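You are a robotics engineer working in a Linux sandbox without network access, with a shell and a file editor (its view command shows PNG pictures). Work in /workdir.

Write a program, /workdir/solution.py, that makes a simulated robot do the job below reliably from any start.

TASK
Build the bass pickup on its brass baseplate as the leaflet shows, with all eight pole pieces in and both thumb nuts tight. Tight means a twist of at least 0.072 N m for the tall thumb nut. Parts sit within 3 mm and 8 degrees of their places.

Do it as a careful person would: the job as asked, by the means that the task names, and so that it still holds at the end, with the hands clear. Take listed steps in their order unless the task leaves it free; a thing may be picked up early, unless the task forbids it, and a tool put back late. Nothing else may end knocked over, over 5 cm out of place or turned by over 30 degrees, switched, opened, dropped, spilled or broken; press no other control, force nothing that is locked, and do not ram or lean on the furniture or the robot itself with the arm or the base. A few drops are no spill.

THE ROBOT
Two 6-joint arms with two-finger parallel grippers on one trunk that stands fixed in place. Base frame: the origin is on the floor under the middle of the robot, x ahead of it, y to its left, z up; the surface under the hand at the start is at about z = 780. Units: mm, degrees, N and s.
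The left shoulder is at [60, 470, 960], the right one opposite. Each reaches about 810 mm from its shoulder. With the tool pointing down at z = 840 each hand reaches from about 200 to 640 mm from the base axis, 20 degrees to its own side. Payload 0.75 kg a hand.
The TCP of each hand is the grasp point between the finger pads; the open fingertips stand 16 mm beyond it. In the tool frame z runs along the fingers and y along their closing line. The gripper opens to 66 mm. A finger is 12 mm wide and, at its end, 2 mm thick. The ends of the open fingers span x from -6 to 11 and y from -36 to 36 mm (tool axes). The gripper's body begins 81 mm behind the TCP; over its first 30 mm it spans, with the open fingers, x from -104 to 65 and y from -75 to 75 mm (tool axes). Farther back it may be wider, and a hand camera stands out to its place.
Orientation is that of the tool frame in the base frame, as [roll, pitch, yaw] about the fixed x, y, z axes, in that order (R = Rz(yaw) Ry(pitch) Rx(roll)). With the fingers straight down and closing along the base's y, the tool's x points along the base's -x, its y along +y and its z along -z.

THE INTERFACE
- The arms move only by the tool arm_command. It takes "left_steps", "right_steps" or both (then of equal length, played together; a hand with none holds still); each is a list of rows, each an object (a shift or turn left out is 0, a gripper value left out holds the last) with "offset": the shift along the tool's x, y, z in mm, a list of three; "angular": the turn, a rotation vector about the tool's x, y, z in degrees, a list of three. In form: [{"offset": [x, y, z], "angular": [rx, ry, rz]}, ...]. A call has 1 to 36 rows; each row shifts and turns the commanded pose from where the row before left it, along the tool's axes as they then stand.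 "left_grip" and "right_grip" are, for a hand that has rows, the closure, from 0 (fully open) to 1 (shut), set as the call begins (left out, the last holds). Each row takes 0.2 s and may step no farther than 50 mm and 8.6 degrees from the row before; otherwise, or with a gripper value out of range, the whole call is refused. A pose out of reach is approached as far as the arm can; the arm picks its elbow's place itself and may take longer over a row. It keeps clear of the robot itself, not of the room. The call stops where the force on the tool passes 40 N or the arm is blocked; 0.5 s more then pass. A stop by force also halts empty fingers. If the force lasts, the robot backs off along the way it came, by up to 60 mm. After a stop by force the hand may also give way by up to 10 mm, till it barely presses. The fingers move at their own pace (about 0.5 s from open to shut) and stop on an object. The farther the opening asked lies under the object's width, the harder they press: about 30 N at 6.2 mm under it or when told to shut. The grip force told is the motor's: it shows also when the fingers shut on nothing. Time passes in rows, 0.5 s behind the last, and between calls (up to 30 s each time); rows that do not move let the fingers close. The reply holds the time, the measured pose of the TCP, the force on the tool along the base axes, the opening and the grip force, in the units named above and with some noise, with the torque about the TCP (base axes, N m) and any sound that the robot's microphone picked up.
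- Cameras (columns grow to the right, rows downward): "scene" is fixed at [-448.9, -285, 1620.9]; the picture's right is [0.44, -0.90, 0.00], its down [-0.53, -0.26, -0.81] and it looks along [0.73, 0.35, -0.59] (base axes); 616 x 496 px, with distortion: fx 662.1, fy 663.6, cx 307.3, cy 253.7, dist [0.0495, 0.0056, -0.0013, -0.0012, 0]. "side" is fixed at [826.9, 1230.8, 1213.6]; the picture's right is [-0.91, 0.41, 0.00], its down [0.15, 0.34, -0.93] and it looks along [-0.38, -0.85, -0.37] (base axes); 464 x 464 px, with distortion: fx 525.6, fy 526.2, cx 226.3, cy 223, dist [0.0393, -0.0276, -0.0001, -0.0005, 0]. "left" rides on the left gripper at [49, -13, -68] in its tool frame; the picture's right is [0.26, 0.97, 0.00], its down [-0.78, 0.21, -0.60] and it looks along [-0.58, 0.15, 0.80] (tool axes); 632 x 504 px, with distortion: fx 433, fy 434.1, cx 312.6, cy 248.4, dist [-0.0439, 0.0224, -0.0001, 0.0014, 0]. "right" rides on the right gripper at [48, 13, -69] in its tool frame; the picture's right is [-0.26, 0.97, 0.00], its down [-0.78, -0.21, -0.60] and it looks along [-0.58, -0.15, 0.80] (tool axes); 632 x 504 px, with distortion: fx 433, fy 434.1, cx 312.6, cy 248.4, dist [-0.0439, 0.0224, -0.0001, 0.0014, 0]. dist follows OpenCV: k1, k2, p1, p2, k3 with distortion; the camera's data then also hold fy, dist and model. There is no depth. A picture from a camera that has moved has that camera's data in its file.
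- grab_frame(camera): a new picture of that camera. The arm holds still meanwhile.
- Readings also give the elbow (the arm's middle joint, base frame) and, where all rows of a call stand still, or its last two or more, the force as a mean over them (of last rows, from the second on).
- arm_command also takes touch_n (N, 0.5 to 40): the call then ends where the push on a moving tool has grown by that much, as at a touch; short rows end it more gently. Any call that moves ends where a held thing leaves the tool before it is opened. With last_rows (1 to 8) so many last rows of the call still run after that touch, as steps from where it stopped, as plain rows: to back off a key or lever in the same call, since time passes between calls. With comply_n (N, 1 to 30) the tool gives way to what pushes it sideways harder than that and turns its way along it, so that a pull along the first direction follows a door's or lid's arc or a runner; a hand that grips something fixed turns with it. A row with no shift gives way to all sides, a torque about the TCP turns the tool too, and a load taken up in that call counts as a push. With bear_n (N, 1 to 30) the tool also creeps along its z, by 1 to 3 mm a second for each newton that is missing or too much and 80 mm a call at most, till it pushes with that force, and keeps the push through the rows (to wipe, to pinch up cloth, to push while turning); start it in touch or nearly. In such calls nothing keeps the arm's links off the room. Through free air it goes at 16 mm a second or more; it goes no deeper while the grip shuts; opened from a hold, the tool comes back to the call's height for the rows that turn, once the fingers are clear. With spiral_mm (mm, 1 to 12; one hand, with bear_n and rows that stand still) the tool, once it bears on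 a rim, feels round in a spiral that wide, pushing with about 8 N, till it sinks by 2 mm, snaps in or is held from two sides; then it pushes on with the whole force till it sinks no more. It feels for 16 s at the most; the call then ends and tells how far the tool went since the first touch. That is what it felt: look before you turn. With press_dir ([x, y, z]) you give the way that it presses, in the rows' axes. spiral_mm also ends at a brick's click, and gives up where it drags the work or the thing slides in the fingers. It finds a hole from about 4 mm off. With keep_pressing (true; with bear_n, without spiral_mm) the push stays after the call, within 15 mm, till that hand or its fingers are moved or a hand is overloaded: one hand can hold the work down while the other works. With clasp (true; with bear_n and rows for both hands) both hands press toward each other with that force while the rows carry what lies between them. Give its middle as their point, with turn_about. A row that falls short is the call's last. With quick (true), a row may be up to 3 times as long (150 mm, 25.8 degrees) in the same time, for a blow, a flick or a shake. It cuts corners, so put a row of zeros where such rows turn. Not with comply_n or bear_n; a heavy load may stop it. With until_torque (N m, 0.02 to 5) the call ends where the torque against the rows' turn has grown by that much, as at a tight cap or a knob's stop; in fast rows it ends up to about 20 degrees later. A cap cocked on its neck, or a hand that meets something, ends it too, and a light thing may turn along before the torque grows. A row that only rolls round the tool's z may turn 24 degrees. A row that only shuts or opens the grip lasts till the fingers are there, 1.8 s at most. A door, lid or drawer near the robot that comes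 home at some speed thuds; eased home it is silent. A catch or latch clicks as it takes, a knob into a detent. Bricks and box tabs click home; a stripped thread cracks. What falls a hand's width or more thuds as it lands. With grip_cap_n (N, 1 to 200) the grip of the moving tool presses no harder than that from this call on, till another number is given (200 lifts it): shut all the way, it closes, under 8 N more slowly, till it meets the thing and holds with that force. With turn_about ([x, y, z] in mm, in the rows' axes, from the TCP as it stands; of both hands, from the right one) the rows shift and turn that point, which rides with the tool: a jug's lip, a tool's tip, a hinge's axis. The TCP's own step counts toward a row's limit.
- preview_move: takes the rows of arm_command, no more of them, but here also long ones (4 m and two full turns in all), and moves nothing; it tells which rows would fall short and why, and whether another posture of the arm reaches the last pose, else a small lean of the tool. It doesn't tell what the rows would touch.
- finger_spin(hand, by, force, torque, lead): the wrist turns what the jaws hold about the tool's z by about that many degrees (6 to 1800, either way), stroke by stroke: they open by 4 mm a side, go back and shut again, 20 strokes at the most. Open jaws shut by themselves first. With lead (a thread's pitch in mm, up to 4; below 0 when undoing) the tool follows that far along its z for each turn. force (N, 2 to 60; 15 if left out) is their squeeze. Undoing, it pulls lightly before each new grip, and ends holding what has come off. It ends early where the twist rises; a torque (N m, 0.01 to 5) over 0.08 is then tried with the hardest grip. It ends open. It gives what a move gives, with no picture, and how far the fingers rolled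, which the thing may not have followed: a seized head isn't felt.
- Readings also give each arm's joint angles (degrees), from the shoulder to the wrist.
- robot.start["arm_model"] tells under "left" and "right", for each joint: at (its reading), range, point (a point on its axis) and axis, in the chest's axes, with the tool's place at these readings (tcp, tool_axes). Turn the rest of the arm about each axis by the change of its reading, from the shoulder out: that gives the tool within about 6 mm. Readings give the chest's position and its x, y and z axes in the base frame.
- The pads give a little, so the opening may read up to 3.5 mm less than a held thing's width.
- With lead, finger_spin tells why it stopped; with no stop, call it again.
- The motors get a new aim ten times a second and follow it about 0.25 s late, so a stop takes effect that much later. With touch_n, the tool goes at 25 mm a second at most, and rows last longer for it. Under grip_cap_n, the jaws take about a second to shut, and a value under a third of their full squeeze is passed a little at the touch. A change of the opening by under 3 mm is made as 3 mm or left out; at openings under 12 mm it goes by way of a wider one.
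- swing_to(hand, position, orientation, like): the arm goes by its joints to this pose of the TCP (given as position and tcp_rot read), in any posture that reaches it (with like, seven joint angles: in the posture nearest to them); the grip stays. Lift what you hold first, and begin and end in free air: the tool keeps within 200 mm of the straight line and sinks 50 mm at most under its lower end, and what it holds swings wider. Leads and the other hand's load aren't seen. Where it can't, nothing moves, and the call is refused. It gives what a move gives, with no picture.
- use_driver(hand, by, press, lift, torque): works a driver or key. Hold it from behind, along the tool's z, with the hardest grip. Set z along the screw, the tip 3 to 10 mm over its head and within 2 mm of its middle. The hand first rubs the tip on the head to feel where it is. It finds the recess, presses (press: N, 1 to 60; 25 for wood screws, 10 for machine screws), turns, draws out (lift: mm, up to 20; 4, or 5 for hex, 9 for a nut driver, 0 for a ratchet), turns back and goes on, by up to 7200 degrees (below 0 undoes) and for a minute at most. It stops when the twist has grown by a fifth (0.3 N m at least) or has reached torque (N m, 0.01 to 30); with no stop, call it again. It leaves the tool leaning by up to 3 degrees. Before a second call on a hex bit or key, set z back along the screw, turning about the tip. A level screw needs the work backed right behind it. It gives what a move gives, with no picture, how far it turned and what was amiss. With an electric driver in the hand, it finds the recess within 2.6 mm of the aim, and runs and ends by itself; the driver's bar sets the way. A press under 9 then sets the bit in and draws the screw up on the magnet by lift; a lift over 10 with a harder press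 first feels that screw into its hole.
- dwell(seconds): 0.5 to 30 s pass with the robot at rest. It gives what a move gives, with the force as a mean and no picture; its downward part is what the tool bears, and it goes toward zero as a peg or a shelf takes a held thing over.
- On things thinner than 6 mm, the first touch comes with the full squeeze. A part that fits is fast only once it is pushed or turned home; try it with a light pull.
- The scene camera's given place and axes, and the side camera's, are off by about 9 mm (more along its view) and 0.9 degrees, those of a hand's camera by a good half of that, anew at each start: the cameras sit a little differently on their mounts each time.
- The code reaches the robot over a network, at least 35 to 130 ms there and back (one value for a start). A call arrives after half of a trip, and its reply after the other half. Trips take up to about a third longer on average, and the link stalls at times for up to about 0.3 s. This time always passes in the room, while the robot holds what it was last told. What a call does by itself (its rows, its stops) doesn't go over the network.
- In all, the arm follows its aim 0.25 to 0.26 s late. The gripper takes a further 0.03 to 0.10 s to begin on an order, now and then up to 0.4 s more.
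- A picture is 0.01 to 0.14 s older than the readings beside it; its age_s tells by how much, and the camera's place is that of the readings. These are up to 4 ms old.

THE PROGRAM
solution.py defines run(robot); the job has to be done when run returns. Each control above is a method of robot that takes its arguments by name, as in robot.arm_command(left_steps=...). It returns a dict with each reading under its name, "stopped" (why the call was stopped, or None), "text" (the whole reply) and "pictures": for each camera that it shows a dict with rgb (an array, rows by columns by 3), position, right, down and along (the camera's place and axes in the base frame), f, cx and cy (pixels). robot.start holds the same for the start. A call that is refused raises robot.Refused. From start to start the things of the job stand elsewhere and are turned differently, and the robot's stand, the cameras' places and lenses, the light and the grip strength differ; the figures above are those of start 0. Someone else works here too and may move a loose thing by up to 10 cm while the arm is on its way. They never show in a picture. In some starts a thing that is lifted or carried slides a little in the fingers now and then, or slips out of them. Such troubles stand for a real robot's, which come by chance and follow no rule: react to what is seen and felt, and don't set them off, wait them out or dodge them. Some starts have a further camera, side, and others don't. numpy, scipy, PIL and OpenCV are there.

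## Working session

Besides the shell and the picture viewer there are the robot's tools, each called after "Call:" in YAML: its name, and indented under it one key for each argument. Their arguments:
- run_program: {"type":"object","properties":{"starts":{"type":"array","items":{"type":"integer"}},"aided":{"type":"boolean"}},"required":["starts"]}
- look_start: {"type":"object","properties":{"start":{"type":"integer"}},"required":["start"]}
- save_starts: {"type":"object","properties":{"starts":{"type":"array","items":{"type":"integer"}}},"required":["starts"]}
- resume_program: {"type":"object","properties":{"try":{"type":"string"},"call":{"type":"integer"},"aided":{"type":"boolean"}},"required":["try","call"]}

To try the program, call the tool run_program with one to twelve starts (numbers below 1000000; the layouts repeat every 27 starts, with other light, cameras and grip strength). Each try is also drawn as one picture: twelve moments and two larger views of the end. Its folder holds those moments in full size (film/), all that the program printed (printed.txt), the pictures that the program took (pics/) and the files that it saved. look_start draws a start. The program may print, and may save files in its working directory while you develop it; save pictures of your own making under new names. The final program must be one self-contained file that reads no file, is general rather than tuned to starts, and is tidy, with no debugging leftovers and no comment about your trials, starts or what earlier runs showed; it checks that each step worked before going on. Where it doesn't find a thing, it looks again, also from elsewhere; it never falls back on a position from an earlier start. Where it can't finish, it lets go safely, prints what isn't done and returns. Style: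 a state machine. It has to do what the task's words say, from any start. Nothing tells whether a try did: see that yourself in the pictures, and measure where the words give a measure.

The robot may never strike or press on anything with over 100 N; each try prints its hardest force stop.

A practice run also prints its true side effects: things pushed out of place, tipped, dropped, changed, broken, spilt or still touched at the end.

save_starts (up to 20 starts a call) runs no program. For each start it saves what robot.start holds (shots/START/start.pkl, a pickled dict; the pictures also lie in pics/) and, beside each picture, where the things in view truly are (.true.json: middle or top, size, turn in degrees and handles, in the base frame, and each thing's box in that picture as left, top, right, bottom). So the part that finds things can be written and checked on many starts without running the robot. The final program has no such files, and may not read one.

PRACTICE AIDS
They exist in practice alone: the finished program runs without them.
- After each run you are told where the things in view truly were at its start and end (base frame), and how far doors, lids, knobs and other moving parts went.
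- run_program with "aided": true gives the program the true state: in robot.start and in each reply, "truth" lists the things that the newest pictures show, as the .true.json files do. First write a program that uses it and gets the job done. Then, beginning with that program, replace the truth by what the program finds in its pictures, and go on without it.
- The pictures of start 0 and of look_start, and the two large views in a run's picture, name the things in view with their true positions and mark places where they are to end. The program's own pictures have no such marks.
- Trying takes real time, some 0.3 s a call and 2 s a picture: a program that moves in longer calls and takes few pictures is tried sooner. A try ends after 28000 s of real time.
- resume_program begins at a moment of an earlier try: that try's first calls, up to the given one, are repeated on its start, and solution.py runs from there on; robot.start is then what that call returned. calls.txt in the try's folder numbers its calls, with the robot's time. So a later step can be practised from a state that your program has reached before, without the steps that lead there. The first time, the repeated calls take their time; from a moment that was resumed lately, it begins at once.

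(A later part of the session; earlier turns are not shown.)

```bash
cd /workdir; cat src/6*.py
```

```text
# ---------------------------------------------------------------- parts and where they lie

UPRIGHT, ON_SIDE, ON_HEAD = np.eye(3), turn(X, 90), turn(X, 180)


def hold(rotation, point, width, cost, fits=False):
    """A way to hold a part: the tool's pose in the part's frame, with the fingertips at a point."""
    return pose(rotation @ DOWN, point - rotation @ DOWN @ PINCH), width, cost, fits


class Holds:
    """A table of holds. Those that fit are firm and exact enough to put the part in its seat."""

    def __init__(self, holds):
        self.poses, self.widths, self.costs, self.fits = map(np.array, zip(*holds))


def flat_holds(width, lowest, offsets, cost=0.0, leans=(0, 8, 16, 24, 32)):
    """Holds across two flat faces, the fingers reaching down to a height, upright or leaning along the faces."""
    return [hold(turn(Y, lean), np.array([offset, 0, lowest + TIP_WIDTH / 2 * abs(np.sin(np.radians(lean)))]), width,
                 cost + (lean / 30) ** 2 + abs(offset) / 25, True)
            for lean in sorted({*leans, *np.negative(leans)}) for offset in offsets]


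def skew_holds(width, height, offsets, rest=UPRIGHT):
    """Holds across a flat part with the hand tipped sideways, so that one finger catches only its upper edge."""
    middle, holds = Z * height / 2, []
    width, height = np.abs(rest @ [0, width, height])[1:]
    for tip in range(-32, 33, 8):
        sin, cos, depth = np.sin(np.radians(abs(tip))), np.cos(np.radians(tip)), 3.5 + 2 * (tip == 0)
        low = max(height - (width * sin + depth) / cos, 0) - height / 2
        near, far = width / 2 * cos + height / 2 * sin, -width / 2 * cos + low * sin
        point = turn(X, tip) @ [0, np.sign(tip) * (near + far) / 2, height / 2 * cos - width / 2 * sin - depth]
        holds += [hold(rest.T @ turn(X, tip) @ turn(Y, lean), middle + rest.T @ (point + offset * X), near - far,
                       (tip / 16) ** 2 + (lean / 30) ** 2 + abs(offset) / 25 + 3 * (rest is ON_SIDE))
                  for lean in range(-48, 49, 12) for offset in offsets]
    return holds


def hole_holds():
    """Holds along a coil: one finger on its end, a corner of the other in the pole hole just past its middle."""
    holds = []
    for lean in (-40, -32, 32, 40):
        R = turn(Z, 90) @ turn(Y, lean)
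        holds += [hold(R, np.array([x, 0, COIL_H - 3.3]) - np.sign(lean) * TIP_WIDTH / 2 * R[:, 0], 50.5, 8) for x in (-20.75, 20.75)]
    return holds


def round_holds(radius, grips, steepest):
    """Holds across a turned part at (angle to its axis, height, depth past the axis)."""
    return [hold(turn(Y, sign * lean), np.array([-sign * (past - min(TIP_WIDTH / 2 * abs(np.cos(np.radians(lean))), max(past, 0))), 0, z]),
                 2 * radius, 0.6 * min(lean / 50, 1) + 0.4 * max(3 - past, 0), lean <= steepest)
            for lean, z, past in grips for sign in ((1, -1) if lean % 180 else (1,))]


def end_holds(height, pasts, asides, spins=(0,)):
    """Holds of a turned part by its two ends."""
    return [hold(turn(Z, spin) @ ON_SIDE @ turn(Z, flip), turn(Z, spin) @ [aside, past, height / 2], height,
                 1.5 + 0.4 * (3 - past) + 0.2 * abs(aside)) for flip in (0, 180) for past in pasts for aside in asides for spin in spins]


def corner_holds(radius, low, high):
    """Holds of a turned part from rim to rim, askew to its axis."""
    rotations = [(turn(X, skew) @ turn(Y, lean), np.radians(abs(skew))) for skew in (-60, -45, -25, 25, 45, 60) for lean in range(0, 360, 15)]
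    return [hold(R, Z * (low + high) / 2 - 1.5 * R[:, 2], 2 * radius * np.cos(skew) + (high - low) * np.sin(skew), 5) for R, skew in rotations]


class Kind:
    """A sort of part. Its frame has its origin in the middle of its underside when it is fitted.

    rests are the ways it can lie, each with the span of turns about the vertical that differ.
    Makeshift holds serve only to bring it out of a tight spot. It first meets the work at entry
    above its seat, may be let go at up to drop above it, and is surely guided from below guided.
    """

    def __init__(self, name, shape, pitch, rests, holds, makeshifts, seats, entry, drop, guided, span=0.0):
        self.name, self.shape, self.pitch, self.rests = name, shape, pitch, rests
        self.holds, self.makeshifts = Holds(holds), Holds(makeshifts)
        self.seats, self.entry, self.drop, self.guided = [pose(turn(Z, 90), seat) for seat in seats], entry, drop, guided
        self.keys = np.outer([-span, span], X)
        self.middle = Z * shape.corners[:, 2].max() / 2
        self.radius = np.linalg.norm(shape.corners - self.middle, axis=1).max()
        self.round = len(shape.patches) > 0
        self.balls = balls(np.unique(shape.table[:, :3] // 3, axis=0) * 3 + 1.5, 1.5)
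        spins = turn(Z, np.arange(0, 360, 10 if self.round else 180))
        spins = np.vstack([spins, ON_HEAD @ spins]) if rests[-1][1] == 180 and self.round else spins
        self.symmetries = pose(spins, self.middle - spins @ self.middle)

    def centre(self, T):
        return carry(T, self.middle[None])[..., 0, :]

    def nearest(self, T, other):
        """Of the poses that look the same as T, the one most like another."""
        poses = T @ self.symmetries
        T = poses[np.linalg.norm(difference(poses, other)[:, 3:], axis=1).argmin()]
        return pose(aligning(other[:3, 2], T[:3, 2]) @ other[:3, :3], T[:3, 3]) if self.round else T

    def resting(self, rest, states):
        """Poses for states (x, y, turn, height of the ground), tilted where they overhang the board's edge."""
        corners = (self.shape.corners - self.middle) @ rest.T
        height = -corners[:, 2].min()
        foot = corners[corners[:, 2] < 0.3 - height]
        foot = foot[np.unique((foot[:, :2] @ circle(1, n=12).T).argmax(0))]
        R, centres = turn(Z, states[:, 2]), states[:, [0, 1, 3]] + height * Z
        beyond = np.maximum(states[:, [0, 0, 1, 1]] * [-1, 1, -1, 1] - np.multiply(BOARD, [-1, 1, -1, 1]), 0)
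        out, over = np.array([-X, X, -Y, Y])[beyond.argmax(1)], beyond.max(1)
        extent = (np.einsum("ni,nij->nj", out, R) @ foot.T).max(1)
        leaning = np.flatnonzero((states[:, 3] == TABLE_Z) & (extent > np.maximum(over, 8)))
        tilts = np.arcsin(np.minimum((BOARD_Z - TABLE_Z) / (over + extent)[leaning], 0.7))
        tilt = Rotation.from_rotvec(np.cross(Z, out[leaning]) * tilts[:, None]).as_matrix()
        R[leaning] = tilt @ R[leaning]
        centres[leaning, 2] = BOARD_Z - over[leaning] * np.tan(tilts) + height / np.cos(tilts)
        return pose(R @ rest, centres - R @ rest @ self.middle)


MAGNET = Kind(
    "magnet", magnet_shape(), 4, [(UPRIGHT, 180), (ON_SIDE, 180)], flat_holds(12, 2.8, (0, -12, 12)),
    skew_holds(12, MAGNET_H, (0, -25, 25)) + skew_holds(12, MAGNET_H, (0, -25, 25), ON_SIDE),
    [(x, 0, PLATE_Z) for x in ROWS], entry=14, drop=1.5, guided=1.4, span=20)
COIL = Kind(
    "coil", coil_shape(), 5, [(UPRIGHT, 180), (ON_SIDE, 180)], flat_holds(22, 6, (0, -15, 15)) + flat_holds(22, 9.5, (0, -15, 15), 0.3),
    skew_holds(22, COIL_H, (0, -18, 18, -33, 33)) + skew_holds(22, COIL_H, (0, -25, 25), ON_SIDE) + hole_holds(),
    [(x, 0, PLATE_Z + MAGNET_H) for x in ROWS], entry=7, drop=4.5, guided=5.5, span=PIN_Y)
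POLE = Kind(
    "pole piece", pole_shape(), 3, [(UPRIGHT, 0), (ON_SIDE, 180)],
    round_holds(POLE_R, [(0, 12, 3.5), (10, 12.5, 3.5)] + [(lean, 13, 3.5) for lean in (20, 30, 40, 45, 50, 55)] +
                [(65, 11, 3.5), (78, 10, 3.5), (90, 10, 3.5), (90, 10, 1.5)], 55) + end_holds(POLE_H, [3], [0]),
    round_holds(POLE_R, [(lean, z, 1.5) for lean in range(0, 91, 10) for z in (10, 13, 16)], -1) +
    end_holds(POLE_H, (2, 0, -1.5), (0, -3, 3, -5, 5), (0, 5)) + corner_holds(POLE_R, 0, POLE_H),
    [(x, y, PLATE_Z + MAGNET_H) for x in ROWS for y in HOLES], entry=13, drop=6, guided=9)
COVER = Kind(
    "cover", cover_shape(), 6, [(UPRIGHT, 180)], flat_holds(52, 10, (0, -15, 15)), skew_holds(52, COVER_H, (0, -20, 20, -38, 38)),
    [(0, 0, PLATE_Z)], entry=14, drop=0, guided=2.5, span=STUD_Y)
NUT = Kind(
    "thumb nut", nut_shape(), 4, [(UPRIGHT, 0), (ON_HEAD, 0), (ON_SIDE, 360)],
    round_holds(NUT_R, [(0, 15, 5), (12, 15, 5)] + [(lean, 14, 5) for lean in (25, 38, 44, 50, 56, 72, 90, 108, 124, 130, 136, 142, 160, 180)], 56) +
    end_holds(NUT_H, [3], [0]),
    round_holds(NUT_R, [(lean, z, 1.5) for lean in range(0, 181, 15) for z in (9, 13, 17)], -1) +
    end_holds(NUT_H, (2, 0, -1.5), (0, -3, 3), (0, 5)) + corner_holds(NUT_R, COLLAR_H, NUT_H),
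    [(0, y, PLATE_Z + EAR_H + THREAD) for y in (-STUD_Y, STUD_Y)], entry=5.7, drop=1.5, guided=2.8)
ORDER = (MAGNET, COIL, POLE, COVER, NUT)
GROUNDS = [(BOARD, BOARD_Z), (BLOCK, 799), ((-115, -40, 161, 209), 798), (FRAME, PLATE_Z + 1)]


class Part:
    """A part, its pose on the bench and, once it is fitted, its seat."""

    def __init__(self, kind, T):
        self.kind, self.T, self.seat, self.tight = kind, T, None, False

    @property
    def centre(self):
        return self.kind.centre(self.T)

    def distance(self, point):
        return min(hull.distance(carry(inverse(self.T), point[None])[0]) for hull in self.kind.shape.hulls)

    def hulls(self):
        """Its solids on the bench, a little larger while it is loose."""
        return [Hull(carry(self.T, hull.corners), 1.5 * (self.seat is None)) for hull in self.kind.shape.hulls]


def occluders(parts):
    return [(FURNITURE, np.eye(4))] + [(part.kind.shape, part.T) for part in parts]


def level(T):
    """Whether one of the axes of a pose is vertical."""
    return np.abs(T[2, :3]).max() > np.cos(np.radians(2.5))


def fit_part(views, kind, T, parts, reaches, shifts=None, turns=None):
    """Fits a part. Unless told otherwise it is free to slide and turn, and to rise and tilt only if it is not level."""
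    centre = kind.centre(T)
    if shifts is None:
        shifts, turns = ([3, 3, 0.1], [0.05, 0.05, 2]) if level(T) else ([3, 3, 0.3], [0.7, 0.7, 2])
    views = [view for view in views if view.within(view.project(centre), -kind.radius * view.focal[0] / view.depth(centre))]
    near = [part for part in parts if np.linalg.norm(part.centre - centre) < part.kind.radius + kind.radius + 40]
    return fit_pose(views, kind.shape, T, spread(np.eye(4), shifts, turns), reaches, occluders(near) + [(BENCH, np.eye(4))], pivot=centre)


def fit_seated(views, part, parts):
    """The pose of a part that should be in its seat, or close above it; None if it is not to be seen there."""
    kind, fits = part.kind, []
    for height in np.linspace(0, kind.entry, 4):
        T = shift(z=height) @ part.T
        fits.append(fit_part(views, kind, T, parts, (4, 3, 2), [0.3, 0.3, 1], [0.6, 0.6, 0.1]) if kind.round else
                    fit_part(views, kind, T, parts, (8, 5, 3, 2), [1.5, 1.5, 0.3], [0.3, 0.3, 1]))
        if not kind.round:
            fits.append(fit_part(views, kind, T, parts, (20, 14, 8, 5, 3, 2), [3, 3, 3], [6, 6, 3]))
    best = max(fits, key=lambda fit: fit.merit + 0.06 * fit.seen * (fit is fits[0]))
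    note("seated", part, best, fits[0])  #dev
    return best.T if best.share > 0.5 and best.met > 15 else None


class Clues:
    """The edges of a picture that neither the bench nor a known part explains, without the lens's distortion."""

    def __init__(self, view, parts):
        self.view = copy.copy(view)
        self.K = np.array([[view.focal[0], 0, view.centre[0]], [0, view.focal[1], view.centre[1]], Z])
        self.view.image, self.view.lens = cv2.undistort(view.image, self.K, view.lens), np.zeros(5)
        view, self.edges = self.view, self.view.thin_edges()
        self.blind = view.silhouette(view.fingers, view.T @ inverse(view.mount), 3)
        self.blind[:3] = self.blind[-3:] = self.blind[:, :3] = self.blind[:, -3:] = True
        work = [part for part in parts if part.seat is not None and not part.kind.round]
        for shape, T in [(BENCH, np.eye(4))] + [(part.kind.shape, part.T) for part in work]:
            self.erase(view.trace(shape, T, occluders([part for part in work if part.T is not T]), exact=False))
        self.distances = np.array([np.minimum(8 * cv2.distanceTransform(
            ((self.edges < 0) | ((self.edges - b + 1) % BINS > 2)).astype(np.uint8), cv2.DIST_L2, 3), 254) for b in range(BINS)], np.uint8)
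        grey = cv2.morphologyEx(np.exp(-((warm(view.image) - 0.025) / 0.06) ** 2), cv2.MORPH_OPEN, np.ones((3, 3)))
        self.gleam = cv2.morphologyEx(grey, cv2.MORPH_TOPHAT, np.ones((int(26 * view.focal[0] / (view.eye[2] - 810)) | 1,) * 2))
        self.explain([part for part in parts if part not in work])

    def erase(self, trace):
        lengths = 0.6 * trace.lengths * self.view.focal[0] / self.view.depth(trace.points)
        along = trace.normals[:, ::-1] * [-1, 1] * lengths[:, None]
        strokes = np.round(np.stack([trace.pixels - along, trace.pixels + along], 1)).astype(np.int32)
        for b in range(BINS):
            mask = cv2.polylines(np.zeros(self.edges.shape, np.uint8), list(strokes[(trace.bins() - b + 1) % BINS < 3]), False, 1, 3)
            self.edges[(mask > 0) & (self.edges == b)] = -1

    def explain(self, parts):
        for part in parts:
            self.blind |= self.view.silhouette(part.kind.shape.hulls, part.T, 3)
        self.edges[self.blind], self.distances[:, self.blind] = -1, 255

    def shine(self, patches, poses):
        """For each pose, how much grey there is where steel would mirror the room, and how much there could be."""
        points, normals = carry(poses, patches[:, :3]), patches[:, 3:6] @ np.swapaxes(poses[:, :3, :3], 1, 2)
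        sight = unit(self.view.eye - points)
        facing = np.einsum("nsi,nsi->ns", sight, normals)
        skyward = np.clip(5 * (2 * facing * normals[..., 2] - sight[..., 2]), -0.4, 1)
        u, v = np.moveaxis(np.clip(self.view.project(points) + 0.5, 0, np.array(self.edges.shape[::-1]) - 1).astype(int), -1, 0)
        weights = skyward * np.maximum(facing, 0) * patches[:, 6] * ~self.blind[v, u]
        return np.array([(weights * self.gleam[v, u]).sum(1), np.maximum(weights, 0).sum(1)])

    def busy(self, points, radius):
        """How much edge there is round each point, in radii; nan where the point is not seen."""
        sums, pixels = cv2.integral((self.edges >= 0).astype(np.uint8)), self.view.project(points)
        size = radius * self.view.focal[0] / np.maximum(self.view.depth(points), 30)
        (u0, v0), (u1, v1) = (np.clip(pixels + s * size[:, None], 0, self.edges.shape[::-1]).astype(int).T for s in (-1, 1))
        u, v = np.clip(pixels, 0, np.array(self.edges.shape[::-1]) - 1).astype(int).T
        seen = self.view.within(pixels, -size[:, None] / 2) & (~self.blind[v, u] | (radius > 20))
        return np.where(seen, (sums[v1, u1] - sums[v0, u1] - sums[v1, u0] + sums[v0, u0]) / size, np.nan)

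    def support(self, rows, poses, tolerance):
        """For each pose, the samples that lie on an edge less a share of all that should."""
        eyes = np.einsum("ni,nij->nj", self.view.eye - poses[:, :3, 3], poses[:, :3, :3])
        M, rows = (self.K @ inverse(self.view.T)[:3] @ poses).astype(np.float32), rows.T.astype(np.float32)
        first, second = (eyes[:, None].astype(np.float32) @ rows[k:k + 3] > (rows[:3] * rows[k:k + 3]).sum(0) for k in (6, 9))
        shown = ((first != second) | (first & (rows[16] == 0)))[:, 0]
        (x, y, z), (dx, dy, dz) = np.swapaxes(M[..., :3] @ rows[:3] + M[..., 3:], 0, 1), np.swapaxes(M[..., :3] @ rows[3:6], 0, 1)
        z, (height, width) = np.maximum(z, 30), self.edges.shape
        u, v = x / z, y / z
        bins = (np.arctan2(dx - u * dz, v * dz - dy) * np.float32(BINS / np.pi) + (BINS + 0.5)).astype(np.int32) % BINS
        u, v = np.clip(u + 0.5, 0, width - 1).astype(np.int32), np.clip(v + 0.5, 0, height - 1).astype(np.int32)
        distance = self.distances.take((bins * height + v) * width + u)
        hits = np.maximum(0.6 - (distance / (8 + np.float32(8 * tolerance * self.K[0, 0]) / z)) ** 2, -0.4)
        return (hits * (shown & (distance < 255))) @ rows[15]


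def best_apart(states, scores, cell, each, count):
    """The best states, with no more than a few from each cell of the bench."""
    order = np.argsort(-scores)[:40 * count]
    taken, kept = {}, []
    for k, key in zip(order, map(tuple, states[order, :2] // cell)):
        taken[key] = taken.get(key, 0) + 1
        if taken[key] <= each and scores[k] > 0:
            kept.append(k)
    return kept[:count]


def guesses(clues, kind, region, parts, count):
    """The resting poses in a region that the unexplained edges support most, best first."""
    table, patches = map(np.random.default_rng(0).permutation, (kind.shape.table[kind.shape.table[:, 17] > 0], kind.shape.patches))

    def scores(rest, states, samples, tolerance):
        total = np.zeros(len(states))
        for batch in np.array_split(np.arange(len(states)), 1 + len(states) * samples // 60000):
            poses = kind.resting(rest, states[batch])
            for clue in clues:
                near = clue.view.within(clue.view.project(poses[:, :3, 3]), -kind.radius)
                if near.any():
                    total[batch[near]] += clue.support(table[:samples], poses[near], tolerance) * max(len(table) / samples, 1)
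                if near.any() and kind.round:
                    total[batch[near]] += [1, -0.4] @ clue.shine(patches[:samples], poses[near]) * max(len(patches) / samples, 1)
        return total

    plane = grid(region, kind.pitch)
    tops = [max(part.hulls(), key=lambda hull: hull.high[2]) for part in parts if part.seat is not None and not part.kind.round]
    grounds = GROUNDS + [(np.c_[top.low, top.high].ravel(), top.high[2]) for top in tops]
    spots = np.vstack([at_height(plane[~inside(BOARD, plane, -2)], TABLE_Z)] + [at_height(plane[inside(b, plane)], z) for b, z in grounds])
    busy = np.array([clue.busy(spots + kind.middle, kind.radius) for clue in clues])
    spots = spots[np.nansum(busy, 0) > 1.6 * np.isfinite(busy).sum(0)]
    found, turn_pitch = [], min(np.degrees(1.5 * kind.pitch / kind.radius), 20)
    for rest, span in kind.rests:
        turns = np.arange(0, max(span, 1), turn_pitch)
        states = np.insert(np.repeat(spots, len(turns), 0), 2, np.tile(turns, len(spots)), 1)
        moves = np.unique((np.indices((3, 3, 3, 1)).reshape(4, -1).T - 1) * [kind.pitch, kind.pitch, turn_pitch * bool(span), 0], axis=0)
        note("states", kind.name, len(spots), len(states))  #dev
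        if len(states) > 8000:
            states = states[np.argsort(-scores(rest, states, 50 if kind.round else 20, kind.pitch))[:8000]]
        states = states[best_apart(states, scores(rest, states, 130, 0.8 * kind.pitch), kind.radius, 6, 40 + 20 * count)]
        if len(states):
            for fraction in (0.5, 0.25):
                tried = states[:, None] + fraction * moves
                values = scores(rest, tried.reshape(-1, 4), 200, 0.8 * fraction * kind.pitch).reshape(len(states), -1)
                states, values = tried[np.arange(len(states)), values.argmax(1)], values.max(1)
            found += zip(values, kind.resting(rest, states))
    chosen = []
    for value, T in sorted(found, key=lambda f: -f[0]):
        rivals = [other for other in chosen if np.linalg.norm(kind.centre(T) - kind.centre(other)) < 12]
        if value > 0 and len(rivals) < 3 and all(angle(other[:3, 2], T[:3, 2]) > 30 for other in rivals):
            chosen.append(T)
    return chosen[:6 + 3 * count]


def find_parts(views, wanted, region, parts, hints=()):
    """New parts in a region; wanted tells how many of each kind at the most, hints are parts as they were last known."""
    clues, found = [Clues(view, parts) for view in views], []
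    for kind in (COVER, COIL, MAGNET, NUT, POLE):
        if not wanted.get(kind):
            continue
        rated, new = [], []
        known = [hint.T for hint in hints if hint.kind is kind]
        for k, T in enumerate(known + guesses(clues, kind, region, parts, wanted[kind])):
            fit = fit_part(views, kind, T, parts + found, (6, 4, 2) if len(views) == 1 or not kind.round else (3, 2, 2))
            grey, steel = sum(clue.shine(kind.shape.patches, fit.T[None])[:, 0] for clue in clues)
            if kind.round:
                sure = fit.share > 0.4 and steel > 20 and grey > 0.45 * steel or len(views) == 1 and fit.share > 0.55 and fit.met > 25
            else:
                sure = fit.share > (0.6 if k < len(known) else 0.68) and fit.seen > 60
            note("candidate", kind.name, kind.centre(fit.T), fit.T[:3, 2], fit.seen, fit.share, grey / (steel + 1e-6), steel)  #dev
            if sure:
                rated.append((fit.merit + (grey - 0.4 * steel) * min(len(views) / 4, 1) + 2 * (k < len(known)), Part(kind, fit.T)))
                rated[-1][1].fit = fit  #dev
        for _, part in sorted(rated, key=lambda r: -r[0]):
            if len(new) < wanted[kind] and all(other.distance(part.centre) > 3 for other in parts + found + new):
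                new.append(part)
        for clue in clues:
            clue.explain(new)
        found += new
    return found
```

```bash
cd /workdir; cat src/7*.py
```

```text
# ---------------------------------------------------------------- planning

HOVER, STEP_COST, SWITCH_COST = 45.0, 4.0, 0.8
PINCH_Z, AXLE, NUT_OPEN, NUT_HELD = 815.5, np.array([0.5, 0, PINCH[2]]), 22.0, 13.0
WAY_OUT = np.array([shift(z=-back) for back in (0, 5, 11, 20, 32, HOVER)])


def strain(arm, tools):
    """How awkward it is for an arm to work at each of these poses; inf where it cannot."""
    q = arm.joints(np.array([tools, tools @ WAY_OUT[-1], shift(z=HOVER) @ tools]))
    cost = (np.maximum(50 - q[..., 2], 0) / 12) ** 2 + (np.maximum(30 - q[..., 4], 0) / 12) ** 2 + (q[..., 3] / 80) ** 2 + (q[..., 5] / 190) ** 4
    return np.where(within_limits(q, 2).all(0), cost.mean(0) + (angle(tools[:, :3, 2], -Z) / 60) ** 2, np.inf)


class Grip:
    """A pose of the tool at a part, the opening it comes or goes with, and how far the part has to drop."""

    def __init__(self, tool, width, opening, drop, cost):
        self.tool, self.width, self.opening, self.drop, self.cost = tool, width, opening, drop, cost


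def clear_grip(room, arm, tool, width, drops, least):
    """The lowest and widest grip at which the hand keeps clear, or None."""
    def clear(drop, margin):
        q = arm.joints(shift(z=drop) @ tool @ WAY_OUT)
        cloud = hand_balls(min(width + 2 * margin, FULL_GAP))
        return np.isfinite(q).all() and all(room.arm_clearance(arm, some, cloud, least) >= least for some in (q[:1], q[1:]))

    if not clear(drops[-1], 2.4):
        return None
    drop = next(drop for drop in drops if clear(drop, 2.4))
    margin, cost = next(((use, cost) for test, use, cost in ((8, 6, 0), (5, 3.5, 0.4)) if clear(drop, test)), (2, 1))
    body = room.arm_clearance(arm, arm.joints(shift(z=drop) @ tool), BODY_BALLS, 8)
    return Grip(tool, width, min(width + 2 * margin, FULL_GAP), drop, cost + 0.2 * drop + (8 - body) / 4)


class Site:
    """A pose at which a part is taken or put, and what each hold of each arm costs there.

    The costs are lower bounds until a hold has been checked against the room.
    """

    def __init__(self, kind, holds, T, room, arms, part=None, seat=None, drop=0.0, least=0.2, cost=0.0):
        self.holds, self.T, self.room, self.arms, self.part, self.seat, self.least = holds, T, room, arms, part, seat, least
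        self.drops = np.linspace(0, drop, 1 + int(drop / 0.7))
        self.tools = T @ kind.symmetries @ holds.poses[:, None]
        lowest = (self.tools[..., 2, :3] @ HAND_CORNERS.T).min(-1) + self.tools[..., 2, 3]
        possible = (lowest > carry(T, kind.shape.corners)[:, 2].min() - 12) & (holds.fits | (seat is None))[:, None]
        self.strains = np.full((len(arms), *possible.shape), np.inf)
        for strains, arm in zip(self.strains, arms):
            strains[possible] = strain(arm, self.tools[possible])
        self.strains += cost
        self.costs, self.grips = self.strains.min(2), {}

    def check(self, a, h):
        strains, best, cost = self.strains[a, h], None, np.inf
        for s in np.argsort(strains):
            if strains[s] + 0.3 >= cost:
                break
            grip = clear_grip(self.room, self.arms[a], self.tools[h, s], self.holds.widths[h], self.drops, self.least)
            if grip and strains[s] + grip.cost < cost:
                best, cost = grip, strains[s] + grip.cost
        self.grips[a, h], self.costs[a, h] = best, cost


def cheapest(sites):
    """The site, arm and hold that cost least, or None."""
    while sites:
        site = min(sites, key=lambda s: (s.costs + s.holds.costs).min())
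        step = np.unravel_index((site.costs + site.holds.costs).argmin(), site.costs.shape)
        if np.isinf(site.costs[step]):
            break
        if step in site.grips:
            return site, *step
        site.check(*step)
    return None


def staging_poses(kind, room, rests, count, rng):
    """Free places on the board where a part can be put down to be taken anew."""
    poses = []
    spots = grid((BOARD[0] + 20, BOARD[1] - 20, BOARD[2] + 20, BOARD[3] - 20), 5)
    for x, y in rng.permutation(spots):
        T = kind.resting(rests[len(poses) % len(rests)], np.array([[x, y, rng.uniform(0, 360), BOARD_Z]]))[0]
        footprint = carry(T, kind.balls[:, :3])[:, :2]
        if inside(BOARD, footprint, -8 if kind.round else 6).all() and not any(inside(g, footprint, 10).any() for g, _ in GROUNDS[1:]) \
                and room.clearance(balls(at_height(footprint, BOARD_Z + 12), 0), 11.9) >= 11.9:
            poses.append(T)
        if len(poses) == count:
            break
    return poses


class Transfer:
    """One arm takes a part with a hold and, if that is planned, puts it at a target pose."""

    def __init__(self, start, a, h, end=None, cost=np.inf):
        self.part, self.arm, self.take, self.put = start.part, start.arms[a], start.grips[a, h], None
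        self.target, self.seat, self.cost, self.makeshift = end and end.T, end and end.seat, cost, end is None


def first_transfer(sources, stages, goals, active):
    """The first step of the cheapest chain of transfers from a source by way of stages to a goal, or None."""
    sites, ends = sources + stages + goals, len(sources) + len(stages)
    extra = sources[0].holds.costs + STEP_COST + SWITCH_COST * np.array([[arm is not active] for arm in sources[0].arms])
    costs = np.array([(site.costs + extra / 2).ravel() for site in sites])
    edges = (costs[:, None] + costs).min(2)
    for _ in range(3000):
        to_go = np.r_[np.full(ends, np.inf), np.zeros(len(goals))]
        for _ in range(3):
            to_go[len(sources):ends] = (edges[len(sources):ends] + to_go).min(1, initial=np.inf)
        totals = (edges[:len(sources)] + to_go).min(1)
        if np.isinf(totals.min()):
            return None
        chain, steps = [totals.argmin()], []
        while chain[-1] < ends:
            chain.append((edges[chain[-1]] + to_go).argmin())
            steps.append(np.unravel_index((costs[chain[-2]] + costs[chain[-1]]).argmin(), extra.shape))
        unchecked = [(k, step) for i, step in enumerate(steps) for k in chain[i:i + 2] if step not in sites[k].grips]
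        if not unchecked:
            note("plan", len(steps), round(totals.min(), 1))  #dev
            return Transfer(sites[chain[0]], *steps[0], sites[chain[1]], totals.min())
        k, step = min(unchecked, key=lambda u: len(sources) <= u[0] < ends)
        sites[k].check(*step)
        costs[k] = (sites[k].costs + extra / 2).ravel()
        edges[k] = edges[:, k] = (costs[k] + costs).min(1)
    return None


def free_seats(kind, parts):
    """The seats that may be filled next. The near coil goes first, so that the far one can slant in beside it."""
    free = [k for k in range(len(kind.seats)) if not any(part.kind is kind and part.seat == k for part in parts)]
    return free[:1] if kind is COIL else free


def plan_take(kind, parts, room_without, arms, active, rng, whim=0.0):
    """The next transfer that brings a loose part of this kind nearer to a free seat, or None. A whim varies the choice."""
    def sources(holds):
        return [Site(kind, holds, part.T, room_without(part), arms, part, cost=whim * rng.random((len(arms), len(holds.costs), 1)))
                for part in parts if part.kind is kind and part.seat is None]

    room, starts = room_without(None), sources(kind.holds)
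    goals = [Site(kind, kind.holds, kind.seats[k], room, arms, seat=k, drop=kind.drop) for k in free_seats(kind, parts)]
    transfer = first_transfer(starts, [], goals, active)
    if (transfer is None or transfer.cost > 3 * STEP_COST) and cheapest(starts):
        rests = [UPRIGHT, ON_SIDE, ON_SIDE, ON_SIDE] if kind.round else [UPRIGHT]
        stages = [Site(kind, kind.holds, T, room, arms) for T in staging_poses(kind, room, rests, 100, rng)]
        transfer = first_transfer(starts, stages, goals, active)
    if transfer is None:
        makeshift = cheapest(sources(kind.makeshifts))
        transfer = makeshift and Transfer(*makeshift)
    return transfer


def plan_put(transfer, held, width, parts, room, rng):
    """Settles how a part is put down, now that it is known how it sits in the fingers. Tells whether it can be."""
    kind, holds = transfer.part.kind, Holds([(inverse(held), width, 0, True)])

    def site(T, seat=None, drop=2.0, cost=0.0):
        return Site(kind, holds, T, room, [transfer.arm], seat=seat, drop=drop, least=-0.6, cost=cost)

    if transfer.seat is not None:
        best = cheapest([site(kind.seats[k], k, kind.drop, 2.0 * (k != transfer.seat)) for k in free_seats(kind, parts)])
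    else:
        best = transfer.target is not None and cheapest([site(transfer.target)])
    if not best:
        rolls = (0, 90, 90) if kind.round else (0,) if kind is COVER else (0, -25, 25, -48, 48)
        places = staging_poses(kind, room, turn(X, rolls), 100, rng)
        best = cheapest([site(T, drop=5.0, cost=4 * (1 - np.abs(T[2, :3]).max()) + np.hypot(T[0, 3] + 40, T[1, 3] / 3) / 30) for T in places])
    if best:
        transfer.target, transfer.seat, transfer.put = best[0].T, best[0].seat, best[0].grips[best[1:]]
    return bool(best)


def plan_strokes(seat, room, arms, active):
    """An arm, and the poses at which its strokes round a nut begin and end; None if no arm can get at it."""
    point, options = np.r_[seat[:2, 3], PINCH_Z], []
    rolls = turn(Z, np.arange(-60, 61, 6))
    for arm in arms:
        across = unit(np.cross(point - arm.base()[:3, 3], Z))
        for lean in range(0, 19, 3):
            R = turn(across, lean) @ turn(Z, -90 * np.sign(point[1])) @ DOWN @ rolls
            tools = pose(R, point - R @ AXLE)
            q, costs = arm.joints(tools), strain(arm, tools)
            free = [np.isfinite(cost) and room.arm_clearance(arm, at, hand_balls(NUT_OPEN), 1) >= 1 for at, cost in zip(q, costs)]
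            for a, b in np.flatnonzero(np.diff(np.r_[0, free, 0])).reshape(-1, 2):
                if b - a > 5:
                    cost = costs[a:b].mean() + (lean / 6) ** 2 + 60 / (b - a) + SWITCH_COST * (arm is not active)
                    options.append((cost, arm, tools[a], tools[b - 1]))
    return min(options, key=lambda option: option[0])[1:] if options else None
```

```bash
cd /workdir; cat src/8*.py
```

```text
# ---------------------------------------------------------------- the job

STAND_OFF, EMPTY_GAP, MOST_FAILURES, MOST_ROUNDS = 16.0, 3.0, 12, 80
SNUG_TORQUE, TIGHT_TORQUE = 0.1, 0.15

# Ways in which a part may have slipped in the fingers, and those by which a makeshift hold may have righted it.
SLIPS = np.vstack([STILL, np.outer([-30, -15, 15, 30], np.eye(6)[4]), np.outer([-6, 6], np.eye(6)[0]), np.outer([4, 8], np.eye(6)[2])])
SWIVELS = np.vstack([np.outer([-60, -45, -30, -15, 15, 30, 45, 60], np.eye(6)[k]) for k in (3, 5)])


class Job:
    """The state machine. Each state is a method that returns the next state, or None at the end."""

    def __init__(self, robot):
        self.robot, self.rng = robot, np.random.default_rng(1)
        origin, _ = find_bench([View(robot.start["pictures"][name]) for name in ("scene", "left", "right")])
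        self.origin = origin  #dev
        self.arms = [Arm(robot, hand, origin) for hand in ("left", "right")]
        self.furniture = FURNITURE.hulls + [box(-700, 195 - origin[0], -900, 900, 700, 840)]
        self.arm, self.parts, self.transfer, self.held, self.aimed = None, [], None, None, None
        self.surveyed, self.lost_at, self.failures, self.rounds = False, None, 0, 0

    def run(self):
        state = self.survey
        while state:
            try:
                note("state", self, state)  #dev
                state = state()
            except (Setback, self.robot.Refused) as trouble:
                print(f"setback in {state.__name__}: {trouble}")
                self.failures += 1
                state = self.recover if self.failures <= MOST_FAILURES else self.leave if self.failures < MOST_FAILURES + 4 else None
        self.report()

    def report(self):
        undone = [f"{n} x {kind.name} not fitted" for kind in ORDER
                  if (n := len(kind.seats) - sum(part.kind is kind and part.seat is not None for part in self.parts))]
        undone += ["a thumb nut not tight" for _ in self.slack_nuts()]
        print("Not done: " + ", ".join(undone) if undone else "The pickup is built and both thumb nuts are tight.")

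    # What is known.

    def room(self, without=None):
        return Room(self.furniture + BENCH.hulls + [hull for part in self.others(without) for hull in part.hulls()])

    def others(self, part):
        return [other for other in self.parts if other is not part]

    def missing(self):
        return {kind: len(kind.seats) - sum(part.kind is kind for part in self.parts) for kind in ORDER}

    def slack_nuts(self):
        return [part for part in self.parts if part.kind is NUT and part.seat is not None and not part.tight]

    def lose(self, part, place):
        """Strikes a part off; it has to be looked for."""
        print(f"a {part.kind.name} is not where it should be")
        self.parts, self.lost_at, self.failures = self.others(part), place, self.failures + 1
        return self.search

    # Getting about and looking.

    def travel(self, arm, q, **options):
        if self.arm not in (arm, None):
            self.park(self.arm)
        self.arm, cloud, carried = arm, hand_balls(max(arm.gap, options.get("gap", 0))), None
        if self.held is not None:
            carried = self.transfer.part
            cloud = np.vstack([cloud, moved(self.held, carried.kind.balls)])
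        if not within_limits(q, -2):
            raise Setback(f"the {arm.hand} arm cannot reach its goal")
        arm.take_aim()
        arm.follow(self.room(carried).route(arm, q, cloud, self.rng), **options)

    def park(self, arm):
        self.travel(arm, np.r_[backward(pose(DOWN, (210, 0, 150)))[:5], np.clip(arm.q[5], -160, 160)])
        self.arm = None

    def look(self):
        """Takes a picture, and learns from it where the arm is and whether the board has slid."""
        arm, view = self.arm, self.arm.picture()
        if self.held is not None:
            self.transfer.part.T = arm.tool() @ self.held
        others = occluders(self.parts)
        sighting = arm.locate(view, BENCH, others, 0.5 * self.surveyed)
        if self.surveyed and view.share < 0.75:
            wide = copy.copy(view)
            if arm.locate(wide, BENCH, others, 7) and wide.share > max(view.share + 0.15, 0.75):
                self.slide(planar(wide.T @ inverse(arm.cameras(view.q, arm.errors))))
                sighting = arm.locate(view, BENCH, others, 0.5)
        arm.learn(view, sighting)
        return view

    def slide(self, motion):
        note("slide", difference(np.eye(4), motion))  #dev
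        self.furniture = [Hull(carry(motion, hull.corners)) for hull in self.furniture]
        for arm in self.arms:
            arm.slide(motion)
        for part in self.parts:
            if not inside(BOARD, part.centre):
                part.T = motion @ part.T

    def tour(self, region, distance):
        """Pictures of a region from several sides."""
        stops, views = viewpoints(self.arms, self.room(), region, distance, self.rng), []
        for arm in sorted(self.arms, key=lambda a: a is not self.arm):
            left = [q for who, q in stops if who is arm]
            while left:
                if arm.sightings:
                    k = np.argmin([np.abs(q - arm.q).max() for q in left])
                else:
                    k = np.argmax([len(arm.foresee(q).trace(BENCH, np.eye(4))) for q in left])
                self.travel(arm, left.pop(k), gap=FULL_GAP)
                views.append(self.look())
        return views

    def take_stock(self, views, region):
        """Finds the loose parts in a region anew."""
        known = [part for part in self.parts if part.seat is None and inside(region, part.centre)]
        self.parts = [part for part in self.parts if part not in known]
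        self.parts += find_parts(views, self.missing(), region, self.parts, known)
        note("stock", self)  #dev

    def find_again(self, part):
        """The pose of a loose part in a close view, or None if it is no longer about there."""
        found = find_parts([self.look()], {part.kind: 1}, around(part.centre, 15), self.others(part), [part])
        note("seen", part, found)  #dev
        return part.kind.nearest(found[0].T, part.T) if found else None

    def is_seated(self, part, views):
        """Whether pictures show a part in its seat. If they show it at all, its pose is taken from them."""
        kind, T = part.kind, fit_seated(views, part, self.others(part))
        if T is None:
            return None
        part.T, seat = T, shift(z=-THREAD * part.tight) @ kind.seats[part.seat]
        off = difference(kind.nearest(seat, T) @ shift(*kind.middle), T @ shift(*kind.middle))
        return np.linalg.norm(off[:3]) < 2.7 and np.linalg.norm(off[3:]) < 6

    # Handling a part.

    def measure_held(self):
        """Looks at the part in the fingers and learns how it sits there."""
        part = self.transfer.part
        if self.arm.gap < EMPTY_GAP:
            raise Setback(f"the {part.kind.name} is not in the fingers")
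        view = self.look()
        hand, others = view.T @ inverse(view.mount), occluders(self.others(part)) + [(BENCH, np.eye(4))]

        def fit(held, shifts, turns, reaches):
            return fit_pose([view], part.kind.shape, hand @ held, spread(hand, shifts, turns), reaches, others,
                            pivot=carry(hand, PINCH[None])[0], margin=1.2)

        best = firm = fit(self.held, [0.5, 0.3, 0.5], [0.5, 0.4, 0.5], (5, 3, 2))
        if firm.share < 0.85:
            swivel = 8 if self.transfer.makeshift else 0.7
            starts = [nudge(shift(*PINCH), step) @ shift(*-PINCH) @ self.held for step in (SLIPS, SWIVELS)[:1 + self.transfer.makeshift]
                      for step in step]
            starts += [self.held @ pose(ON_HEAD, 2 * NUT.middle)] * (part.kind is NUT)
            fits = [fit(held, [3, 0.3 + swivel / 4, 3], [swivel, 8, swivel], (14, 9, 5, 3, 2)) for held in starts]
            best = max([firm] + [f for f in fits if f.share > 0.55], key=lambda f: f.merit + (3 + 0.1 * f.seen) * (f is firm))
        note("held", part.kind.name + " slid" * (best is not firm), self.held, best, hand, self.arm)  #dev
        self.held = inverse(hand) @ best.T
        return view

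    def height(self):
        """How far the held part is above its target."""
        kind = self.transfer.part.kind
        return kind.centre(self.arm.tool() @ self.held)[2] - kind.centre(self.aimed)[2]

    def lower(self, height):
        """Lowers the held part to a height, or until something holds it up."""
        start, sent, pushed = self.height(), 0, 0
        while self.height() > height + 0.7 and pushed < 3.5:
            step = np.clip(self.height() - height, 1.5, min(7 - pushed, 7))
            self.arm.glide(np.outer([0.6, 1], -step * Z))
            sent += step
            pushed = sent - (start - self.height())
            note("miss", f"down {self.height():.1f}", difference(self.arm.tool() @ self.held, self.aimed), self.arm)  #dev
        if pushed > 2:
            self.arm.glide([(pushed - 1) * Z])

    def aim_at_hole(self, view):
        """Shifts a pole piece's target to where the hole of its coil is seen."""
        coil = next(part for part in self.parts if part.kind is COIL and part.seat == self.transfer.seat // len(HOLES))
        fit = fit_part([view], COIL, coil.T, self.others(coil), (5, 3, 2), [0.5, 0.5, 0.1], [0.05, 0.05, 0.5])
        holes = carry(fit.T if fit.share > 0.6 else coil.T, np.outer(HOLES, X))
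        offsets = (holes - self.transfer.target[:3, 3]) * [1, 1, 0]
        motion = shift(*offsets[np.linalg.norm(offsets, axis=1).argmin()])
        note("hole", motion[:2, 3], f"{fit.share:.2f}/{fit.seen}")  #dev
        self.aimed, self.transfer.target = motion @ self.aimed, motion @ self.transfer.target

    # The states.

    def survey(self):
        """Calibrates both arms and finds the parts."""
        for arm in self.arms:
            rises = arm.q - np.outer(np.arange(40), np.eye(6)[1])
            arm.take_aim()
            arm.follow(rises[:2 + np.argmax(arm.tool(rises)[:, 2, 3] > 1100)])
        self.arm = None
        self.park(self.arms[1])
        views = self.tour(ZONE, 270)
        if min(len(arm.sightings) for arm in self.arms) < 3:
            raise Setback("the work board is not recognised")
        for arm in self.arms:
            arm.find_fingers([view for view in views if view.arm is arm])
        for view in views:
            view.arm.locate(view, BENCH, occluders([]))
        note("keep", "survey", [slim(v) for v in views])  #dev
        self.surveyed = True
        self.take_stock(views, ZONE)
        return self.choose

    def search(self):
        """Looks for missing parts: near the place where one was lost, then all over the bench."""
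        regions = [(ZONE, self.rng.uniform(210, 270))]
        if self.lost_at is not None:
            regions.insert(0, (around(np.clip(self.lost_at[:2], ZONE[::2], ZONE[1::2]), 110), 220))
        self.lost_at = None
        for region, distance in regions:
            self.take_stock(self.tour(region, distance), region)
            if not any(self.missing().values()):
                break
        return self.choose

    def choose(self):
        """Picks the next step of the leaflet."""
        self.rounds += 1
        if self.failures > MOST_FAILURES or self.rounds > MOST_ROUNDS:
            return self.leave
        if self.slack_nuts():
            return self.tighten
        kind = next((kind for kind in ORDER if free_seats(kind, self.parts)), None)
        if kind is None:
            return self.review
        if any(part.kind is kind and part.seat is None for part in self.parts):
            self.transfer = plan_take(kind, self.parts, self.room, self.arms, self.arm, self.rng, 1.5 * min(self.failures, 4))
            if self.transfer:
                return self.approach
        print(f"no {kind.name} is within reach")
        self.failures += 3
        return self.search

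    def approach(self):
        """Hovers over the chosen part and has a close look at it."""
        part, arm, take = self.transfer.part, self.transfer.arm, self.transfer.take
        self.travel(arm, arm.joints(take.tool @ shift(z=-HOVER)), gap=take.opening)
        expected, T = part.T, self.find_again(part)
        if T is None:
            return self.lose(part, part.centre)
        part.T, take.tool = T, T @ inverse(expected) @ take.tool
        off = difference(expected, T)
        return self.take if np.linalg.norm(off[:3]) < 4 and np.linalg.norm(off[3:]) < 8 else self.choose

    def take(self):
        part, arm, take = self.transfer.part, self.arm, self.transfer.take
        way = take.tool[:3, 2]
        arm.home(take.tool @ shift(z=-STAND_OFF), way, 0.5 + (take.opening - take.width) / 10, -part.centre * [1, 0.1, 0], tries=3)
        for back in (10, 5, 2, 0):
            arm.advance(take.tool @ shift(z=-back), way)
        note("miss", "take", difference(arm.tool() @ shift(*PINCH), take.tool @ shift(*PINCH)), arm)  #dev
        slip = difference(shift(*PINCH), inverse(arm.tool()) @ take.tool @ shift(*PINCH)) * [1, 0, 1, 0, 1, 0]
        self.held = nudge(shift(*PINCH), slip) @ shift(*-PINCH) @ inverse(take.tool) @ part.T
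        arm.grip(0)
        arm.rise(HOVER)
        self.measure_held()
        return self.carry

    def carry(self):
        """Brings the held part over its seat, or over a free place from which it can be taken better."""
        transfer, arm = self.transfer, self.arm
        if not plan_put(transfer, self.held, arm.gap + 1, self.parts, self.room(transfer.part), self.rng):
            raise Setback(f"there is no place for the {transfer.part.kind.name}")
        note("put", transfer)  #dev
        self.aimed = transfer.put.tool @ self.held
        self.travel(arm, arm.joints(shift(z=HOVER) @ transfer.put.tool), pace=30)
        view = self.measure_held()
        off = difference(transfer.put.tool, self.aimed @ inverse(self.held))
        if np.linalg.norm(off[:3]) > 3 or np.linalg.norm(off[3:]) > 5:
            self.failures += 0.5
            return self.carry if self.failures <= MOST_FAILURES else self.leave
        if transfer.seat is None:
            return self.set_down
        if transfer.part.kind is POLE:
            self.aim_at_hole(view)
        return self.insert

    def set_down(self):
        drop = self.transfer.put.drop
        self.arm.home(shift(z=drop + 5) @ self.aimed @ inverse(self.held), -Z, 2, X, tries=1)
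        self.lower(drop)
        return self.release

    def insert(self):
        """Lowers the held part into its seat, feeling for it where it is held up."""
        kind, arm, drop = self.transfer.part.kind, self.arm, self.transfer.put.drop
        for attempt in range(3):
            keys = carry(self.held @ inverse(self.aimed) @ self.transfer.target, kind.keys)
            arm.home(shift(z=kind.entry + 2.5) @ self.aimed @ inverse(self.held), -Z, 0.6, self.aimed[:3, 3] * [1, 1, 0], keys)
            self.lower(drop)
            enough, before = max(kind.guided, drop + 1) + 0.6 * attempt, np.inf
            while enough < self.height() < before - 2:
                before = self.height()
                arm.feel(2.5 + attempt / 2)
                self.measure_held()
                note("miss", f"felt {self.height():.1f}", difference(self.arm.tool() @ self.held, self.aimed), self.arm)  #dev
            if self.height() <= enough:
                return self.release
            arm.rise(kind.entry + 25 - self.height())
            self.measure_held()
        raise Setback(f"the {kind.name} does not go in")

    def release(self):
        transfer, arm = self.transfer, self.arm
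        if arm.gap < EMPTY_GAP:
            raise Setback(f"the {transfer.part.kind.name} is not in the fingers")
        arm.grip(transfer.put.opening)
        self.held, transfer.part.T, transfer.part.seat = None, transfer.target, transfer.seat
        arm.rise(HOVER, -arm.tool()[:3, 2])
        return self.inspect

    def inspect(self):
        """Checks where the part has ended up."""
        part = self.transfer.part
        if part.seat is None:
            T = self.find_again(part)
            if T is None:
                return self.lose(part, part.centre)
            part.T = T
            return self.choose
        seated = self.is_seated(part, [self.look()]) or self.is_seated(part, self.tour(around(part.centre, 25), 170))
        if seated is None:
            return self.lose(part, part.centre)
        if not seated:
            print(f"the {part.kind.name} does not sit right")
            part.seat = None
        self.failures = 0 if seated else self.failures + 1
        return self.choose

    def tighten(self):
        """Runs a nut down its stud in strokes of the wrist, until the twist rises."""
        nut = self.slack_nuts()[0]
        strokes = plan_strokes(nut.T, self.room(nut), self.arms, self.arm)
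        if strokes is None:
            raise Setback("no arm can get at the thumb nut")
        arm, first, last = strokes
        span, middle = angle(first[:3, 0], last[:3, 0]), line(first, last, 3)[1]
        note("strokes", arm.hand, span, angle(first[:3, 2], -Z))  #dev
        self.travel(arm, arm.joints(shift(z=HOVER) @ middle), gap=NUT_OPEN)
        self.look()
        arm.home(shift(z=14) @ middle, -Z, 0.8, middle[:3, 3] * Y, tries=3)
        for height in (9, 5, 2, 0):
            arm.advance(shift(z=height) @ middle, -Z)
        back, offset, miss = span / 2, np.zeros(6), np.zeros(6)
        for stroke in range(int(3600 / span)):
            goal = np.r_[arm.joints(middle)[:5], backward(arm.aim)[5]]
            offset += 0.3 * miss
            arm.roll(-back, 23.9, NUT_OPEN, [forward(goal - lag(goal, STILL) + offset + miss * [1, 1.5, 1, 0, 0, 0])])
            if stroke % 3 == 0:
                self.measure_nut(nut)
            miss, back = np.r_[(arm.joints(middle) - arm.q)[:5], 0], span
            note("stroke", self, arm.misses(first, AXLE[None])[0], miss)  #dev
            if np.linalg.norm(arm.misses(first, AXLE[None])) > 3.5:
                raise Setback("the hand has strayed from the thumb nut")
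            if not arm.roll(span, 23.9, NUT_HELD, until_torque=SNUG_TORQUE):
                note("stroke", self, arm.misses(last, AXLE[None])[0], miss)  #dev
                self.nut, self.middle = nut, middle
                return self.snug
            note("stroke", self, arm.misses(last, AXLE[None])[0], miss)  #dev
        raise Setback("the thumb nut does not get tight")

    def measure_nut(self, nut):
        fit = fit_part([self.look()], NUT, nut.T, self.others(nut), (6, 4, 2), [0.1, 0.1, 1], [0.1, 0.1, 0.1])
        note("nut", self, fit)  #dev
        if fit.share > 0.4:
            nut.T = shift(z=fit.T[2, 3] - nut.T[2, 3]) @ nut.T

    def review(self):
        """A last look at all that can still be seen."""
        views = self.tour(around(np.zeros(2), 70), 190)
        for part in self.parts:
            if part.kind in (POLE, COVER, NUT) and not self.is_seated(part, views):
                print(f"a {part.kind.name} is not seen in its seat")
        return self.leave

    def recover(self):
        """Gets the hand clear after a setback. A part that is still held will be put down and taken anew."""
        arm = self.arm
        if not self.surveyed:
            return self.survey
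        if arm is None:
            return self.choose
        dropped = self.held is not None and arm.gap < EMPTY_GAP
        if dropped or self.held is None:
            self.held = None
            arm.grip(arm.gap + 5)
        height = carry(arm.tool(), PINCH[None])[0, 2]
        if height < 855:
            arm.rise(860 - height)
        if dropped:
            return self.lose(self.transfer.part, arm.tool()[:3, 3])
        if self.held is None:
            return self.choose
        self.transfer.seat = self.transfer.target = None
        self.measure_held()
        return self.carry

    def leave(self):
        """Sets down what is still held and takes the hand away."""
        arm = self.arm
        if self.held is not None:
            self.aimed = arm.tool() @ self.held
            self.lower(TABLE_Z - self.aimed[2, 3])
            self.held = None
            arm.grip(arm.gap + 8)
            arm.rise(HOVER)
        if arm is not None:
            self.park(arm)
        return None


def run(robot):
    Job(robot).run()
```

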